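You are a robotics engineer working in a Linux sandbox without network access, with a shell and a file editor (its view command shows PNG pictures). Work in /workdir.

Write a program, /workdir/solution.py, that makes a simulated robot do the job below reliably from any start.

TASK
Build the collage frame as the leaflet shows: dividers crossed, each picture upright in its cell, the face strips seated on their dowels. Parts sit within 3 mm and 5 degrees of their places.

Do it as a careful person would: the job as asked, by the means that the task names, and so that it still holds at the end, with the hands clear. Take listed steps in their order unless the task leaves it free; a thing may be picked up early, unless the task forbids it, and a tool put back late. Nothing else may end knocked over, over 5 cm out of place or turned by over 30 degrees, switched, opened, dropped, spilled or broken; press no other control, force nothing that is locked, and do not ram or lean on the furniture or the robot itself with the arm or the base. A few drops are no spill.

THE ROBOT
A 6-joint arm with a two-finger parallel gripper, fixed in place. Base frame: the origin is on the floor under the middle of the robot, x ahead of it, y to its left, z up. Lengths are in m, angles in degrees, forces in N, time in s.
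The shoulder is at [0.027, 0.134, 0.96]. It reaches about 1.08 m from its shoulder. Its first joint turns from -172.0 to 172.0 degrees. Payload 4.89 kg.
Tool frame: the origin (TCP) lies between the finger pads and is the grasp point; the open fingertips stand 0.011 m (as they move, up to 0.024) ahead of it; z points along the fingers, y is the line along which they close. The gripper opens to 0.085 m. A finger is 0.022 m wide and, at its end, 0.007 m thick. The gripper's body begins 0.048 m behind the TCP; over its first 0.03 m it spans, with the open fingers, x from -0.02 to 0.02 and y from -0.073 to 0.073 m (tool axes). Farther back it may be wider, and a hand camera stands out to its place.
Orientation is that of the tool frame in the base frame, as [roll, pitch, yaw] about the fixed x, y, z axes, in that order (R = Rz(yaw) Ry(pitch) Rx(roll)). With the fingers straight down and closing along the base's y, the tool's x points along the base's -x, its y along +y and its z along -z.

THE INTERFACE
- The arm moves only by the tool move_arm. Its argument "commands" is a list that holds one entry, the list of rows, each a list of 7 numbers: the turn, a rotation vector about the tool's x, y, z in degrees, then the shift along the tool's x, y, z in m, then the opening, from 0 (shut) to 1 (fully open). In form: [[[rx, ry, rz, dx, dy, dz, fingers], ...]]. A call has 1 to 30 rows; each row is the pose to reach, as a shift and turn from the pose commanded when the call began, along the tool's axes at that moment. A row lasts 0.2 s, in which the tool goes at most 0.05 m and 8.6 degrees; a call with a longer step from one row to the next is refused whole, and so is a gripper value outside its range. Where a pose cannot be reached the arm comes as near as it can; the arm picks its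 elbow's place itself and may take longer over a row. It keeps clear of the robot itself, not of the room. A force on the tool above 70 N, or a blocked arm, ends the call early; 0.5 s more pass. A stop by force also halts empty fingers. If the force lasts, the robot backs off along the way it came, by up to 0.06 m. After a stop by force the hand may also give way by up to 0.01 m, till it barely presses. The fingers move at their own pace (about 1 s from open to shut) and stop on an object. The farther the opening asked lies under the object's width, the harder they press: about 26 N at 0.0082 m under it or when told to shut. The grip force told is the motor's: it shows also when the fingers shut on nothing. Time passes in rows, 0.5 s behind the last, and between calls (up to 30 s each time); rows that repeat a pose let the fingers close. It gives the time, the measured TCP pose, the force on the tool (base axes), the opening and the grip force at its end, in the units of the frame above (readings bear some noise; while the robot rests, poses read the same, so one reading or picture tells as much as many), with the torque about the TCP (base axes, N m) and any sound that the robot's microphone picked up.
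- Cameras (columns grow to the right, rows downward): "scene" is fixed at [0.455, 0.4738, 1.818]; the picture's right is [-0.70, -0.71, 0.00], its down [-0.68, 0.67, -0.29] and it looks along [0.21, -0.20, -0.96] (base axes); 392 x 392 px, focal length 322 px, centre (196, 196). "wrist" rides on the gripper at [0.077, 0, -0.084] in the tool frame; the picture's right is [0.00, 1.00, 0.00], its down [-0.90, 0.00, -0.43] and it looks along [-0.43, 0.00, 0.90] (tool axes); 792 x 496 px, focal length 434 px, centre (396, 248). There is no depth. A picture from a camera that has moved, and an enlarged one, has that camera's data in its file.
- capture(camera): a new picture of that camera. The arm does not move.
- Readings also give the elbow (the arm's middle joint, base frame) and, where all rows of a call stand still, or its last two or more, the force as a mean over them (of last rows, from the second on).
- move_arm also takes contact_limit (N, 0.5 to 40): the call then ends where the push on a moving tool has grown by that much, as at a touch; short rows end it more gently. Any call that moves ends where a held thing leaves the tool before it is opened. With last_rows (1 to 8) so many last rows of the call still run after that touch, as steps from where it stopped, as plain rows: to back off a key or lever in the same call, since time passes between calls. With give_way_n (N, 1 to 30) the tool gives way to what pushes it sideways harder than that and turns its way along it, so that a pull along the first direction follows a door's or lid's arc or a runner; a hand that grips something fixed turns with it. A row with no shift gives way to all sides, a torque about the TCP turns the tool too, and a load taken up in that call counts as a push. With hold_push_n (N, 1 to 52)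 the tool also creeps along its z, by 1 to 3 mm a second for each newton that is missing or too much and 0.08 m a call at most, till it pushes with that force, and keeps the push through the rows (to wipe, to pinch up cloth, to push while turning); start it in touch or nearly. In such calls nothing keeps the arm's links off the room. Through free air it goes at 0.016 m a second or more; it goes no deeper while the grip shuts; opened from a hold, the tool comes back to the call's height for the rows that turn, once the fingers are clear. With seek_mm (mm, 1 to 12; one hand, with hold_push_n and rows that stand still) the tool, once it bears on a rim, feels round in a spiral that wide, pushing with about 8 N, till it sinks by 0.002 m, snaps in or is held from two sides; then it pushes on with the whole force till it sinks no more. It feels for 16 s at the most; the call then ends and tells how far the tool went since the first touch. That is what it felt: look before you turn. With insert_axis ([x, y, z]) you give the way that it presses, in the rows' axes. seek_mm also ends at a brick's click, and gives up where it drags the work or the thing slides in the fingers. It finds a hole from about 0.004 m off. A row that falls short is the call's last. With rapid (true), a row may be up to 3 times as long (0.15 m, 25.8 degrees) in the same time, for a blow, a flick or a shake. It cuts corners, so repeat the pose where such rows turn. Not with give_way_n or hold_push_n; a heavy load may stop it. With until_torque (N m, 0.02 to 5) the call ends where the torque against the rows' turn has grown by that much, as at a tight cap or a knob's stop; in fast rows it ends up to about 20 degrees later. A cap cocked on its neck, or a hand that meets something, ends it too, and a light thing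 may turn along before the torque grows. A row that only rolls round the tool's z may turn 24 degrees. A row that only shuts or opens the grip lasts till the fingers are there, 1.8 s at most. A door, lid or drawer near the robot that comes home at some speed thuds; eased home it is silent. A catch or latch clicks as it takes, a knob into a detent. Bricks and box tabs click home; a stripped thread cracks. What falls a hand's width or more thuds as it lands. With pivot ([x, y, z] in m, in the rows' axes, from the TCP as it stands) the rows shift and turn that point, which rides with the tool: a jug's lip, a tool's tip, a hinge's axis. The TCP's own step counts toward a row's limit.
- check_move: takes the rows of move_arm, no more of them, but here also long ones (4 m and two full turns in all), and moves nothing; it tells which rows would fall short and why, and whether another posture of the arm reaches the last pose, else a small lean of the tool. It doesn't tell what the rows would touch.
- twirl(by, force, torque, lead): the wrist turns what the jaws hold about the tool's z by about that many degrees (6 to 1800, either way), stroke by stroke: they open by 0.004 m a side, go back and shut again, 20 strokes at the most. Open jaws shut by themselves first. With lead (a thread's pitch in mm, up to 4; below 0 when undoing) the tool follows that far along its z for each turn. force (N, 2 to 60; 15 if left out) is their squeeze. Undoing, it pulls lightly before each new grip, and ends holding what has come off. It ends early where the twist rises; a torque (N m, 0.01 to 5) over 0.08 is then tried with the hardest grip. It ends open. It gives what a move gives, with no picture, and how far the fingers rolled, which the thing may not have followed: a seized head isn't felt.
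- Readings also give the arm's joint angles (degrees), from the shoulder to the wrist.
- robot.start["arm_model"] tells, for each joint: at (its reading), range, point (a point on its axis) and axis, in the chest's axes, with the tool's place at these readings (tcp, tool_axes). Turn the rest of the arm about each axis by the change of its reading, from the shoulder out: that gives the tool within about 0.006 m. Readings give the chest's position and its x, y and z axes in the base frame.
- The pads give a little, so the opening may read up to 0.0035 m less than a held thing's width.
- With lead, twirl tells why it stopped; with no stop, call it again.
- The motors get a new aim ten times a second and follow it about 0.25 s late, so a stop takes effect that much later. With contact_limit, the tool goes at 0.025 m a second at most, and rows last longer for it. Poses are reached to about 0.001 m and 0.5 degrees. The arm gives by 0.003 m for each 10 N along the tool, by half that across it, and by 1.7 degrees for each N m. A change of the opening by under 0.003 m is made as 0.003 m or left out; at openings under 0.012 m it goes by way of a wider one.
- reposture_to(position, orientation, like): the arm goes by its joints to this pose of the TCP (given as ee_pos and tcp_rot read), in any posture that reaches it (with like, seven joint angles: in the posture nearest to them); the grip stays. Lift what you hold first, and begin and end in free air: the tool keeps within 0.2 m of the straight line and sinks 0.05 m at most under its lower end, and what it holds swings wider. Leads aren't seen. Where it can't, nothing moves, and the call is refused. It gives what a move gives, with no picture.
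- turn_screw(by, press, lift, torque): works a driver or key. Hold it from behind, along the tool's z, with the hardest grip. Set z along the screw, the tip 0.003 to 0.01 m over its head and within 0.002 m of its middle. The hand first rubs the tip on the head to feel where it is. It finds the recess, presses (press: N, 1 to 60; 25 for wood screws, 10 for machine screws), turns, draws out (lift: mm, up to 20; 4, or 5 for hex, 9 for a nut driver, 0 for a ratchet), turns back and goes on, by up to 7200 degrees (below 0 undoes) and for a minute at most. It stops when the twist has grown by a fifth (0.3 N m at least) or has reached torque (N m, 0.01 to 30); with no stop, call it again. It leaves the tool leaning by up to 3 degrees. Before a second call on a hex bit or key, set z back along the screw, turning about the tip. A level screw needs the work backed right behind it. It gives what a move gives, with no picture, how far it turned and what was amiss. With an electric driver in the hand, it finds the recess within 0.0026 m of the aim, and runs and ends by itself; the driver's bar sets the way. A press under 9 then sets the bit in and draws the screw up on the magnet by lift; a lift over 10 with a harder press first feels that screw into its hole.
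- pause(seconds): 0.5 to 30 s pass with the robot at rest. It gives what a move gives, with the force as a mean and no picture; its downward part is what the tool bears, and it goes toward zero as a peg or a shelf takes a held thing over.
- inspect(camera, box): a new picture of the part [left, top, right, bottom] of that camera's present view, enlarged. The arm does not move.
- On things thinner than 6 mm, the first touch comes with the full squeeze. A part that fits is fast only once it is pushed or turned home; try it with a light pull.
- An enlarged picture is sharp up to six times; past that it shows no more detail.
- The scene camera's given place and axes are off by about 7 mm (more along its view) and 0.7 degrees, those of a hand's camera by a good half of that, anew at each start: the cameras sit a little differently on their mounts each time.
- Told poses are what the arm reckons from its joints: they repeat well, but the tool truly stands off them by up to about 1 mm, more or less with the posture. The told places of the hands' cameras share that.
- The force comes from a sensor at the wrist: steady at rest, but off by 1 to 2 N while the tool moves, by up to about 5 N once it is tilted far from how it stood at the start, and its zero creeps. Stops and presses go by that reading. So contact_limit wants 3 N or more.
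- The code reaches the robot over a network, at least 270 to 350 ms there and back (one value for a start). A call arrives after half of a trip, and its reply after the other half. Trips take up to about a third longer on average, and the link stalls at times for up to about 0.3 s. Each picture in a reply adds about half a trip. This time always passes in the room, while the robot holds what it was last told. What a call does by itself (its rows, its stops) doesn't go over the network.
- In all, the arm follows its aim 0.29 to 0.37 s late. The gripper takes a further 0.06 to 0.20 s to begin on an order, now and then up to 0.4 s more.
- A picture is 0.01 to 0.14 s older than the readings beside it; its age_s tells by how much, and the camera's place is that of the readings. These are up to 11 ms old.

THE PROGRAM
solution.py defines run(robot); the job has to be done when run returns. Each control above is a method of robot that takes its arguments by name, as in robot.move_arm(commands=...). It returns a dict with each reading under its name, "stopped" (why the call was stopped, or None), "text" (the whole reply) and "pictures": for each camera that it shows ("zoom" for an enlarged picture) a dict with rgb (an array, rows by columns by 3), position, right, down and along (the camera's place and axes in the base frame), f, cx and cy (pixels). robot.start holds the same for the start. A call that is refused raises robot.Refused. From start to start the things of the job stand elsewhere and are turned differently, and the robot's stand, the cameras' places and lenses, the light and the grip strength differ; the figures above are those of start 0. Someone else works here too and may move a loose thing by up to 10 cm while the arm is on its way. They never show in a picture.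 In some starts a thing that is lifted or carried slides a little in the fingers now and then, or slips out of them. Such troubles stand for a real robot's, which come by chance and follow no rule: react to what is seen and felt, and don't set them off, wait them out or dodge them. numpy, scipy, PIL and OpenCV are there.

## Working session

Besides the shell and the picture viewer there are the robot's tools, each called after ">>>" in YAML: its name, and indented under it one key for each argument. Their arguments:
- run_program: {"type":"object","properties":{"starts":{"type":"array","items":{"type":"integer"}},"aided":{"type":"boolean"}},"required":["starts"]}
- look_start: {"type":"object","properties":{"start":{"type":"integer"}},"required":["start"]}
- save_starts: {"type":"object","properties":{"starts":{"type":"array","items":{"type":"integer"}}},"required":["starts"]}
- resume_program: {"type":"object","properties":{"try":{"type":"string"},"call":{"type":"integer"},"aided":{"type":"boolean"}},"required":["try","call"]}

Start 0 reads:
time_s: 0.0
ee_pos: [0.4316, 0.2301, 1.0419]
tcp_rot: [-180.0, 0.0, 180.0]
force: [0.0, 0.0, 0.0]
torque: [0.0, 0.0, 0.0]
gripper_width: 0.0851
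finger_force: 0.1
joint angles: [13.9, -8.7, 0.0, 112.9, 104.2, 90.0, 13.9]
elbow: [-0.0041, -0.0088, 1.38]
chest position: [0.0, 0.0, 0.96]
chest axes: [[1.0, 0.0, 0.0], [0.0, 1.0, 0.0], [0.0, 0.0, 1.0]]
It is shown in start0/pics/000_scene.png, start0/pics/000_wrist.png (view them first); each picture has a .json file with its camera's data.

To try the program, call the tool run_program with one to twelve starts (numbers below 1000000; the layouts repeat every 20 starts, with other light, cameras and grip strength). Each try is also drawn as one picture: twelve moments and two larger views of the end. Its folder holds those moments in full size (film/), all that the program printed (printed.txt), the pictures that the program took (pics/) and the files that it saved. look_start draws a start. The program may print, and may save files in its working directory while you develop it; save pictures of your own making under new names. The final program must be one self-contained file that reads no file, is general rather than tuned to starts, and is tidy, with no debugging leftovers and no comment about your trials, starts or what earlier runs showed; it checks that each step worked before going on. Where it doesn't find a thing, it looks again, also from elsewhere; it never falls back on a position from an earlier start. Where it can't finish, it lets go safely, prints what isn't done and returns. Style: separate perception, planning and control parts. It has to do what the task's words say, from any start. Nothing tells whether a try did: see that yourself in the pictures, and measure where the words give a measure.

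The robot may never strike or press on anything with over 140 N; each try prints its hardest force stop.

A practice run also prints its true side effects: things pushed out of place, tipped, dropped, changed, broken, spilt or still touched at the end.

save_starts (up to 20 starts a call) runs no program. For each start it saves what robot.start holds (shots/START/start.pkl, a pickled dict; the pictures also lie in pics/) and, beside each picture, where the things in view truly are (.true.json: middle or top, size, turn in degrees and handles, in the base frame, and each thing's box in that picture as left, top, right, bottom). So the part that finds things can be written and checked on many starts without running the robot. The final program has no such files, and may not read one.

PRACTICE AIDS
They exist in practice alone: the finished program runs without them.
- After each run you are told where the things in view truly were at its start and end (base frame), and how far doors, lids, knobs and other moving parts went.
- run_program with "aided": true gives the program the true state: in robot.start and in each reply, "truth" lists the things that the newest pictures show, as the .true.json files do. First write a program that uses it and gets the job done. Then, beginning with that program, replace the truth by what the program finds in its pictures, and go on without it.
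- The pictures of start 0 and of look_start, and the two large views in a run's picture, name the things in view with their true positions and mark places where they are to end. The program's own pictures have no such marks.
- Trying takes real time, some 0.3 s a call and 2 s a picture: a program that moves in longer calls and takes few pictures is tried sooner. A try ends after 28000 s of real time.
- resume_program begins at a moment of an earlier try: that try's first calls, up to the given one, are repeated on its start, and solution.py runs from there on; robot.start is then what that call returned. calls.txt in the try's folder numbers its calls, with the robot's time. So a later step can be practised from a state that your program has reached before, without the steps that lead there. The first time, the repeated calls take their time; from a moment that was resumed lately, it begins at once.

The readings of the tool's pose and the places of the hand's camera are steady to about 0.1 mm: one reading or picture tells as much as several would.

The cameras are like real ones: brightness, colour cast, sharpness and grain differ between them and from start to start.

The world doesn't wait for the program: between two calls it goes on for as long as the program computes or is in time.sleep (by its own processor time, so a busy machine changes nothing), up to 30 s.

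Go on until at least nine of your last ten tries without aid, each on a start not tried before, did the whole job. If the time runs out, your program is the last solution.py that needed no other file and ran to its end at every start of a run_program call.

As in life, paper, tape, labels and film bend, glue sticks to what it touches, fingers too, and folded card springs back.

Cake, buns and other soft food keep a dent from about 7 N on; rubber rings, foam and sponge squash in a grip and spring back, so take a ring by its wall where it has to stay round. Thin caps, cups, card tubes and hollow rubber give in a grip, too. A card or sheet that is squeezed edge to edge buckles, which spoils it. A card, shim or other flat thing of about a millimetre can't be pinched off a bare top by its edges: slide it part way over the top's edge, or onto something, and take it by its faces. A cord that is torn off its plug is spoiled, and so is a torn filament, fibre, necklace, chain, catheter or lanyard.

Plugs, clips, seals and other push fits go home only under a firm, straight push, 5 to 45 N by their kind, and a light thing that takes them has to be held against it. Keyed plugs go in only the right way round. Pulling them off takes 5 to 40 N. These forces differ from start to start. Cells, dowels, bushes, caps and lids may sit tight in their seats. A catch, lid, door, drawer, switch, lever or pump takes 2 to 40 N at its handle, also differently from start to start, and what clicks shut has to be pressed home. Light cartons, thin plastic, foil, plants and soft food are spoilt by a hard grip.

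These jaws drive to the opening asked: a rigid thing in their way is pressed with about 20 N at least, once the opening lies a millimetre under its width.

```bash
cd /workdir && ls -laR . | head -50 && cat start0/pics/*.json; nproc; python3 -c "import cv2, scipy, numpy; print(cv2.__version__, scipy.__version__, numpy.__version__)"
```

```text
.:
total 16
drwxr-xr-x  4 agent agent 4096 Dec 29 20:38 .
drwxr-xr-x 22 root  root  4096 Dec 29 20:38 ..
drwxr-xr-x  2 agent agent 4096 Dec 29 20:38 pics
drwxr-xr-x  3 agent agent 4096 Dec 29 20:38 start0

./pics:
total 8
drwxr-xr-x 2 agent agent 4096 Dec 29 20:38 .
drwxr-xr-x 4 agent agent 4096 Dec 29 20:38 ..

./start0:
total 12
drwxr-xr-x 3 agent agent 4096 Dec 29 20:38 .
drwxr-xr-x 4 agent agent 4096 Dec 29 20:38 ..
drwxr-xr-x 2 agent agent 4096 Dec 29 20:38 pics

./start0/pics:
total 776
drwxr-xr-x 2 agent agent   4096 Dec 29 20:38 .
drwxr-xr-x 3 agent agent   4096 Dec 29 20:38 ..
-rw-r--r-- 1 agent agent    195 Jan  1  1970 000_scene.json
-rw-r--r-- 1 agent agent 252263 Jan  1  1970 000_scene.png
-rw-r--r-- 1 agent agent    196 Jan  1  1970 000_wrist.json
-rw-r--r-- 1 agent agent 521753 Jan  1  1970 000_wrist.png
{"position": [0.455, 0.4738, 1.818], "right": [-0.7004, -0.7137, 0.0], "down": [-0.6827, 0.67, -0.2917], "along": [0.2082, -0.2043, -0.9565], "f": 322.5, "cx": 196.0, "cy": 196.0, "age_s": 0.048}{"position": [0.3537, 0.2308, 1.1266], "right": [-0.0003, 1.0, 0.0012], "down": [0.9022, -0.0002, 0.4311], "along": [0.4311, 0.0012, -0.9022], "f": 433.8, "cx": 396.0, "cy": 248.0, "age_s": 0.033}2
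4.12.0 1.16.1 2.3.5
```

View /workdir/start0/pics/000_scene.png

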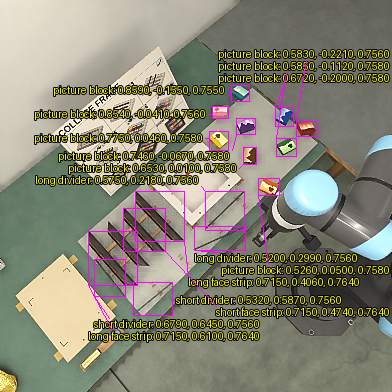

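View /workdir/start0/pics/000_wrist.png

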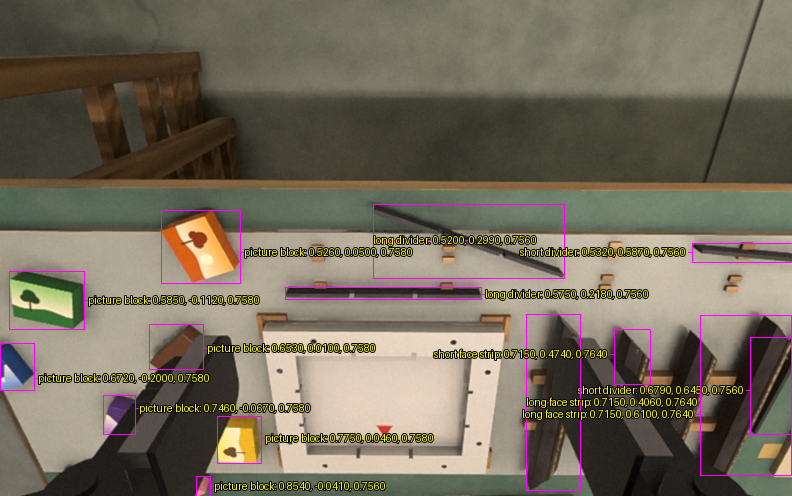

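>>> save_starts:
  starts: [0,1,2,3,4,5,6,7,8,9,10,11,12,13,14,15,16,17,18,19]

```text
shots/0: start.pkl, pics/000_scene.true.json, pics/000_wrist.true.json
shots/1: start.pkl, pics/000_scene.true.json, pics/000_wrist.true.json
shots/2: start.pkl, pics/000_scene.true.json, pics/000_wrist.true.json
shots/3: start.pkl, pics/000_scene.true.json, pics/000_wrist.true.json
shots/4: start.pkl, pics/000_scene.true.json, pics/000_wrist.true.json
shots/5: start.pkl, pics/000_scene.true.json, pics/000_wrist.true.json
shots/6: start.pkl, pics/000_scene.true.json, pics/000_wrist.true.json
shots/7: start.pkl, pics/000_scene.true.json, pics/000_wrist.true.json
shots/8: start.pkl, pics/000_scene.true.json, pics/000_wrist.true.json
shots/9: start.pkl, pics/000_scene.true.json, pics/000_wrist.true.json
shots/10: start.pkl, pics/000_scene.true.json, pics/000_wrist.true.json
shots/11: start.pkl, pics/000_scene.true.json, pics/000_wrist.true.json
shots/12: start.pkl, pics/000_scene.true.json, pics/000_wrist.true.json
shots/13: start.pkl, pics/000_scene.true.json, pics/000_wrist.true.json
shots/14: start.pkl, pics/000_scene.true.json, pics/000_wrist.true.json
shots/15: start.pkl, pics/000_scene.true.json, pics/000_wrist.true.json
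shots/16: start.pkl, pics/000_scene.true.json, pics/000_wrist.true.json
shots/17: start.pkl, pics/000_scene.true.json, pics/000_wrist.true.json
shots/18: start.pkl, pics/000_scene.true.json, pics/000_wrist.true.json
shots/19: start.pkl, pics/000_scene.true.json, pics/000_wrist.true.json
```

>>> look_start:
  start: 1

```text
time_s: 0.0
ee_pos: [0.3634, 0.2946, 1.0482]
tcp_rot: [179.9, 0.1, -179.9]
force: [0.0, 0.0, 0.0]
torque: [0.0, 0.0, 0.0]
gripper_width: 0.0853
finger_force: 0.0
joint angles: [25.7, -11.1, 0.0, 113.9, 102.9, 90.0, 25.6]
elbow: [-0.0172, -0.029, 1.377]
chest position: [0.0001, 0.0, 0.9601]
chest axes: [[1.0, 0.0, 0.0], [0.0, 1.0, 0.0], [0.0, 0.0, 1.0]]
pictures: runs/002_start1/pics/000_scene.png, runs/002_start1/pics/000_wrist.png
```

```bash
cd /workdir && ls -R shots/0 runs; cat shots/0/pics/000_scene.true.json; echo; cat shots/0/pics/000_wrist.true.json; python3 -c "
import pickle
d=pickle.load(open('shots/0/start.pkl','rb'))
for k,v in d.items():
    if k=='pictures':
        for c,p in v.items(): print(c,{a:(b.shape if a=='rgb' else b) for a,b in p.items()})
    else: print(k,v)
"
```

```text
runs:
002_start1

runs/002_start1:
pics

runs/002_start1/pics:
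000_scene.json
000_scene.png
000_wrist.json
000_wrist.png

shots/0:
pics
start.pkl

shots/0/pics:
000_scene.json
000_scene.png
000_scene.true.json
000_wrist.json
000_wrist.png
000_wrist.true.json
{"time_s": 0.0, "things": [{"name": "long divider", "centre": [0.575, 0.218, 0.756], "size": [0.189, 0.004, 0.014], "yaw": -90.0, "tilt": 0, "foot_top_z": [0.749, 0.763], "box": [205, 191, 244, 230]}, {"name": "long divider", "centre": [0.52, 0.299, 0.756], "size": [0.189, 0.004, 0.014], "yaw": -110.0, "tilt": 0, "foot_top_z": [0.749, 0.763], "box": [194, 226, 245, 250]}, {"name": "short divider", "centre": [0.532, 0.587, 0.756], "size": [0.153, 0.004, 0.014], "yaw": 85.0, "tilt": 0, "foot_top_z": [0.749, 0.763], "box": [133, 282, 172, 315]}, {"name": "short divider", "centre": [0.679, 0.645, 0.756], "size": [0.153, 0.004, 0.014], "yaw": -3.0, "tilt": 0, "foot_top_z": [0.749, 0.763], "box": [94, 259, 125, 296]}, {"name": "picture block", "centre": [0.672, -0.2, 0.758], "size": [0.056, 0.044, 0.018], "yaw": -75.0, "tilt": 0, "foot_top_z": [0.749, 0.767], "box": [275, 107, 293, 126]}, {"name": "picture block", "centre": [0.526, 0.05, 0.758], "size": [0.056, 0.044, 0.018], "yaw": 19.0, "tilt": 0, "foot_top_z": [0.749, 0.767], "box": [258, 178, 279, 195]}, {"name": "picture block", "centre": [0.585, -0.112, 0.758], "size": [0.056, 0.044, 0.018], "yaw": 75.0, "tilt": 0, "foot_top_z": [0.749, 0.767], "box": [276, 138, 296, 156]}, {"name": "picture block", "centre": [0.775, 0.046, 0.758], "size": [0.056, 0.044, 0.018], "yaw": 178.0, "tilt": 0, "foot_top_z": [0.749, 0.767], "box": [209, 131, 228, 150]}, {"name": "picture block", "centre": [0.583, -0.221, 0.756], "size": [0.056, 0.044, 0.018], "yaw": -117.0, "tilt": 13, "foot_top_z": [0.74, 0.773], "box": [296, 121, 316, 136]}, {"name":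 "picture block", "centre": [0.859, -0.155, 0.755], "size": [0.056, 0.044, 0.018], "yaw": 178.0, "tilt": 13, "foot_top_z": [0.74, 0.77], "box": [231, 85, 249, 101]}, {"name": "picture block", "centre": [0.746, -0.067, 0.758], "size": [0.056, 0.044, 0.018], "yaw": -114.0, "tilt": 0, "foot_top_z": [0.749, 0.767], "box": [236, 118, 255, 134]}, {"name": "picture block", "centre": [0.653, 0.01, 0.758], "size": [0.056, 0.044, 0.018], "yaw": -49.0, "tilt": 0, "foot_top_z": [0.749, 0.767], "box": [243, 147, 256, 164]}, {"name": "picture block", "centre": [0.854, -0.041, 0.756], "size": [0.056, 0.044, 0.018], "yaw": -139.0, "tilt": 13, "foot_top_z": [0.74, 0.773], "box": [212, 106, 228, 118]}, {"name": "long face strip", "centre": [0.715, 0.406, 0.764], "size": [0.24, 0.03, 0.027], "yaw": 0.0, "tilt": 0, "foot_top_z": [0.751, 0.778], "box": [135, 191, 184, 241]}, {"name": "short face strip", "centre": [0.715, 0.474, 0.764], "size": [0.204, 0.03, 0.027], "yaw": 0.0, "tilt": 0, "foot_top_z": [0.751, 0.778], "box": [123, 208, 165, 251]}, {"name": "long face strip", "centre": [0.715, 0.61, 0.764], "size": [0.24, 0.03, 0.027], "yaw": 0.0, "tilt": 0, "foot_top_z": [0.751, 0.778], "box": [88, 231, 137, 285]}]}
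{"time_s": 0.0, "things": [{"name": "long divider", "centre": [0.575, 0.218, 0.756], "size": [0.189, 0.004, 0.014], "yaw": -90.0, "tilt": 0, "foot_top_z": [0.749, 0.763], "box": [285, 287, 481, 299]}, {"name": "long divider", "centre": [0.52, 0.299, 0.756], "size": [0.189, 0.004, 0.014], "yaw": -110.0, "tilt": 0, "foot_top_z": [0.749, 0.763], "box": [373, 204, 564, 278]}, {"name": "short divider", "centre": [0.532, 0.587, 0.756], "size": [0.153, 0.004, 0.014], "yaw": 85.0, "tilt": 0, "foot_top_z": [0.749, 0.763], "box": [692, 243, 792, 262]}, {"name": "short divider", "centre": [0.679, 0.645, 0.756], "size": [0.153, 0.004, 0.014], "yaw": -3.0, "tilt": 0, "foot_top_z": [0.749, 0.763], "box": [750, 337, 792, 434]}, {"name": "picture block", "centre": [0.672, -0.2, 0.758], "size": [0.056, 0.044, 0.018], "yaw": -75.0, "tilt": 0, "foot_top_z": [0.749, 0.767], "box": [0, 343, 34, 390]}, {"name": "picture block", "centre": [0.526, 0.05, 0.758], "size": [0.056, 0.044, 0.018], "yaw": 19.0, "tilt": 0, "foot_top_z": [0.749, 0.767], "box": [161, 210, 240, 283]}, {"name": "picture block", "centre": [0.585, -0.112, 0.758], "size": [0.056, 0.044, 0.018], "yaw": 75.0, "tilt": 0, "foot_top_z": [0.749, 0.767], "box": [9, 271, 84, 329]}, {"name": "picture block", "centre": [0.775, 0.046, 0.758], "size": [0.056, 0.044, 0.018], "yaw": 178.0, "tilt": 0, "foot_top_z": [0.749, 0.767], "box": [217, 416, 261, 463]}, {"name": "picture block", "centre": [0.583, -0.221, 0.756], "size": [0.056, 0.044, 0.018], "yaw": -117.0, "tilt": 13, "foot_top_z": [0.74, 0.773]}, {"name": "picture block", "centre": [0.859, -0.155, 0.755], "size": [0.056, 0.044, 0.018], "yaw": 178.0, "tilt": 13, "foot_top_z": [0.74, 0.77]}, {"name": "picture block", "centre": [0.746, -0.067, 0.758], "size": [0.056, 0.044, 0.018], "yaw":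 -114.0, "tilt": 0, "foot_top_z": [0.749, 0.767], "box": [103, 395, 135, 434]}, {"name": "picture block", "centre": [0.653, 0.01, 0.758], "size": [0.056, 0.044, 0.018], "yaw": -49.0, "tilt": 0, "foot_top_z": [0.749, 0.767], "box": [149, 324, 203, 369]}, {"name": "picture block", "centre": [0.854, -0.041, 0.756], "size": [0.056, 0.044, 0.018], "yaw": -139.0, "tilt": 13, "foot_top_z": [0.74, 0.773], "box": [196, 476, 210, 496]}, {"name": "long face strip", "centre": [0.715, 0.406, 0.764], "size": [0.24, 0.03, 0.027], "yaw": 0.0, "tilt": 0, "foot_top_z": [0.751, 0.778], "box": [526, 314, 580, 490]}, {"name": "short face strip", "centre": [0.715, 0.474, 0.764], "size": [0.204, 0.03, 0.027], "yaw": 0.0, "tilt": 0, "foot_top_z": [0.751, 0.778], "box": [614, 329, 650, 384]}, {"name": "long face strip", "centre": [0.715, 0.61, 0.764], "size": [0.24, 0.03, 0.027], "yaw": 0.0, "tilt": 0, "foot_top_z": [0.751, 0.778], "box": [700, 315, 791, 475]}]}stopped None
text time_s: 0.0
ee_pos: [0.4316, 0.2301, 1.0419]
tcp_rot: [-180.0, 0.0, 180.0]
force: [0.0, 0.0, 0.0]
torque: [0.0, 0.0, 0.0]
gripper_width: 0.0851
finger_force: 0.1
joint angles: [13.9, -8.7, 0.0, 112.9, 104.2, 90.0, 13.9]
elbow: [-0.0041, -0.0088, 1.38]
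chest position: [0.0, 0.0, 0.96]
chest axes: [[1.0, 0.0, 0.0], [0.0, 1.0, 0.0], [0.0, 0.0, 1.0]]
time_s 0.0
ee_pos [0.4316, 0.2301, 1.0419]
tcp_rot [-180.0, 0.0, 180.0]
force [0.0, 0.0, 0.0]
torque [0.0, 0.0, 0.0]
gripper_width 0.0851
finger_force 0.1
joint angles [13.9, -8.7, 0.0, 112.9, 104.2, 90.0, 13.9]
elbow [-0.0041, -0.0088, 1.38]
chest position [0.0, 0.0, 0.96]
chest axes [[1.0, 0.0, 0.0], [0.0, 1.0, 0.0], [0.0, 0.0, 1.0]]
scene {'position': array([0.455 , 0.4738, 1.818 ]), 'right': array([-0.7004, -0.7137,  0.    ]), 'down': array([-0.6827,  0.67  , -0.2917]), 'along': array([ 0.2082, -0.2043, -0.9565]), 'f': 322.5, 'cx': 196.0, 'cy': 196.0, 'age_s': 0.048, 'rgb': (392, 392, 3)}
wrist {'position': array([0.3537, 0.2308, 1.1266]), 'right': array([-3.0e-04,  1.0e+00,  1.2e-03]), 'down': array([ 9.022e-01, -2.000e-04,  4.311e-01]), 'along': array([ 0.4311,  0.0012, -0.9022]), 'f': 433.8, 'cx': 396.0, 'cy': 248.0, 'age_s': 0.033, 'rgb': (496, 792, 3)}
arm_model {'at': [13.9, -8.71, 0.0, 112.9, 104.23, 90.0, 13.92], 'range': [[-170.0, 170.0], [-95.0, 112.0], [0.0, 0.0], [2.0, 164.0], [-66.0, 273.0], [-170.0, 170.0], [-175.0, 175.0]], 'point': [[0.06, 0.0, 0.0], [0.0269, 0.134, 0.0], [0.0269, 0.134, 0.0], [-0.0041, -0.0087, 0.4201], [0.3648, 0.0826, 0.324], [0.3343, 0.2059, 0.324], [0.4314, 0.2299, 0.224]], 'axis': [[0.0, 0.0, 1.0], [-0.2401, 0.9707, 0.0], [0.0, 0.0, 0.0], [-0.2401, 0.9707, 0.0], [0.2401, -0.9707, 0.0], [-0.9707, -0.2401, -0.0006], [0.0006, 0.0001, -1.0]], 'slides': [False, False, False, False, False, False, False], 'tcp': [0.4315, 0.2299, 0.082], 'tool_axes': [[-1.0, 0.0004, -0.0006], [0.0004, 1.0, 0.0001], [0.0006, 0.0001, -1.0]]}
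```

View /workdir/runs/002_start1/pics/000_scene.png

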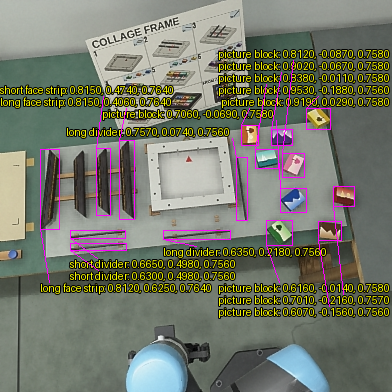

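View /workdir/runs/002_start1/pics/000_wrist.png

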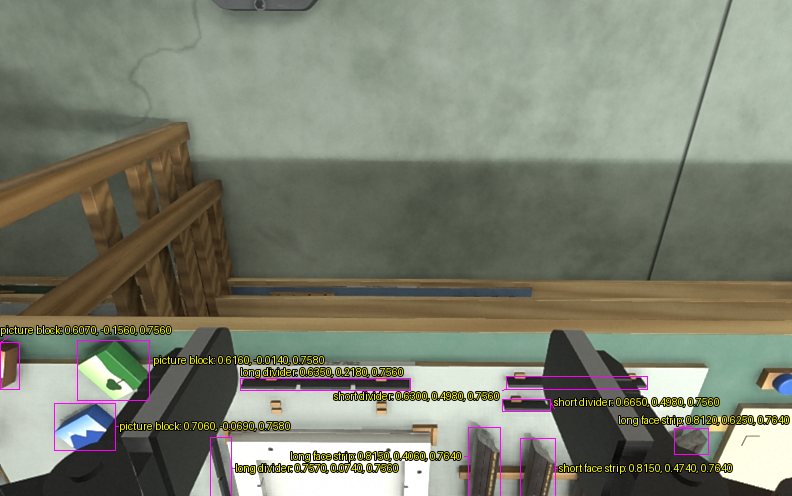

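```bash
cd /workdir && mkdir -p v && python3 -c "
from PIL import Image
for g in range(0,20,4):
    im=Image.new('RGB',(1568,1568))
    for i in range(4):
        a=Image.open(f'shots/{g+i}/pics/000_scene.png').resize((784,784),Image.LANCZOS)
        im.paste(a,((i%2)*784,(i//2)*784))
    im.save(f'v/sc{g}.png')
"
python3 - <<'E'
import json,pickle
for s in range(20):
    d=pickle.load(open(f'/workdir/shots/{s}/start.pkl','rb'))
    print(s,d['ee_pos'],d['chest position'],d['pictures']['scene']['position'],d['pictures']['scene']['f'],d['pictures']['wrist']['f'], d['arm_model']['point'][1])
E
```

```text
0 [0.4316, 0.2301, 1.0419] [0.0, 0.0, 0.96] [0.455  0.4738 1.818 ] 322.5 433.8 [0.0269, 0.134, 0.0]
1 [0.3634, 0.2946, 1.0482] [0.0001, 0.0, 0.9601] [0.4428 0.2319 1.8727] 395.5 433.8 [0.0002, 0.1244, 0.0]
2 [0.3332, 0.3618, 1.078] [0.0001, -0.0, 0.96] [0.2642 0.0862 2.1738] 480.8 433.8 [-0.0206, 0.112, 0.0]
3 [0.5601, 0.0227, 1.0728] [-0.0001, 0.0, 0.9601] [0.2023 0.6819 1.654 ] 403.8 433.8 [0.0908, 0.1345, 0.0]
4 [0.474, -0.1353, 1.0169] [-0.0001, 0.0001, 0.96] [0.3753 0.3457 1.9105] 341.5 433.8 [0.1412, 0.1116, 0.0]
5 [0.5908, -0.1505, 1.0211] [-0.0, -0.0001, 0.9602] [0.3489 0.2498 1.8585] 388.3 433.8 [0.1289, 0.1196, 0.0]
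6 [0.5818, -0.0461, 1.059] [-0.0001, -0.0002, 0.9601] [0.3901 0.4253 1.8357] 335.8 433.8 [0.1069, 0.1298, 0.0]
7 [0.3681, 0.4454, 1.0382] [-0.0, -0.0, 0.9601] [0.4424 0.3833 1.8486] 346.8 433.8 [-0.0304, 0.1042, 0.0]
8 [0.4972, 0.3515, 1.0977] [-0.0, 0.0002, 0.9601] [0.5751 0.1594 1.8415] 404.6 433.8 [0.0017, 0.1251, 0.0]
9 [0.5695, 0.1765, 1.0643] [0.0, 0.0, 0.9599] [0.3015 0.1349 1.9016] 334.8 433.8 [0.0486, 0.1375, 0.0]
10 [0.5317, 0.1787, 1.0987] [0.0001, -0.0, 0.96] [0.0982 1.0349 1.8975] 538.5 433.8 [0.0472, 0.1374, 0.0]
11 [0.5467, 0.1229, 1.0904] [0.0, -0.0001, 0.96] [ 0.2877 -0.1138  2.1796] 487.4 433.8 [0.0632, 0.138, 0.0]
12 [0.5467, -0.2212, 1.0565] [-0.0001, 0.0001, 0.9603] [0.3862 0.2676 1.8568] 383.2 433.8 [0.1468, 0.1073, 0.0]
13 [0.4108, -0.2059, 1.041] [0.0002, -0.0, 0.96] [0.4804 0.1512 1.8683] 336.4 433.8 [0.165, 0.0895, 0.0]
14 [0.5124, 0.2272, 1.0107] [0.0001, -0.0001, 0.96] [0.0273 0.0537 2.146 ] 525.6 433.8 [0.0329, 0.1353, 0.0]
15 [0.5864, 0.0906, 1.081] [-0.0001, -0.0, 0.9601] [0.3122 0.3794 2.2163] 508.9 433.8 [0.0716, 0.1375, 0.0]
16 [0.4294, -0.1248, 1.0973] [0.0, -0.0003, 0.9599] [0.359  0.3146 1.8434] 381.8 433.8 [0.1464, 0.1076, 0.0]
17 [0.3929, -0.1955, 1.0605] [-0.0001, -0.0, 0.9598] [0.361  0.2027 1.8422] 377.3 433.8 [0.1667, 0.0875, 0.0]
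18 [0.3615, 0.3442, 1.0557] [0.0001, 0.0, 0.96] [0.3994 0.1064 1.8905] 286.6 433.8 [-0.0126, 0.1173, 0.0]
19 [0.6389, -0.0889, 0.9991] [0.0, 0.0, 0.9601] [0.1376 0.3377 2.1663] 538.5 433.8 [0.1116, 0.128, 0.0]
```

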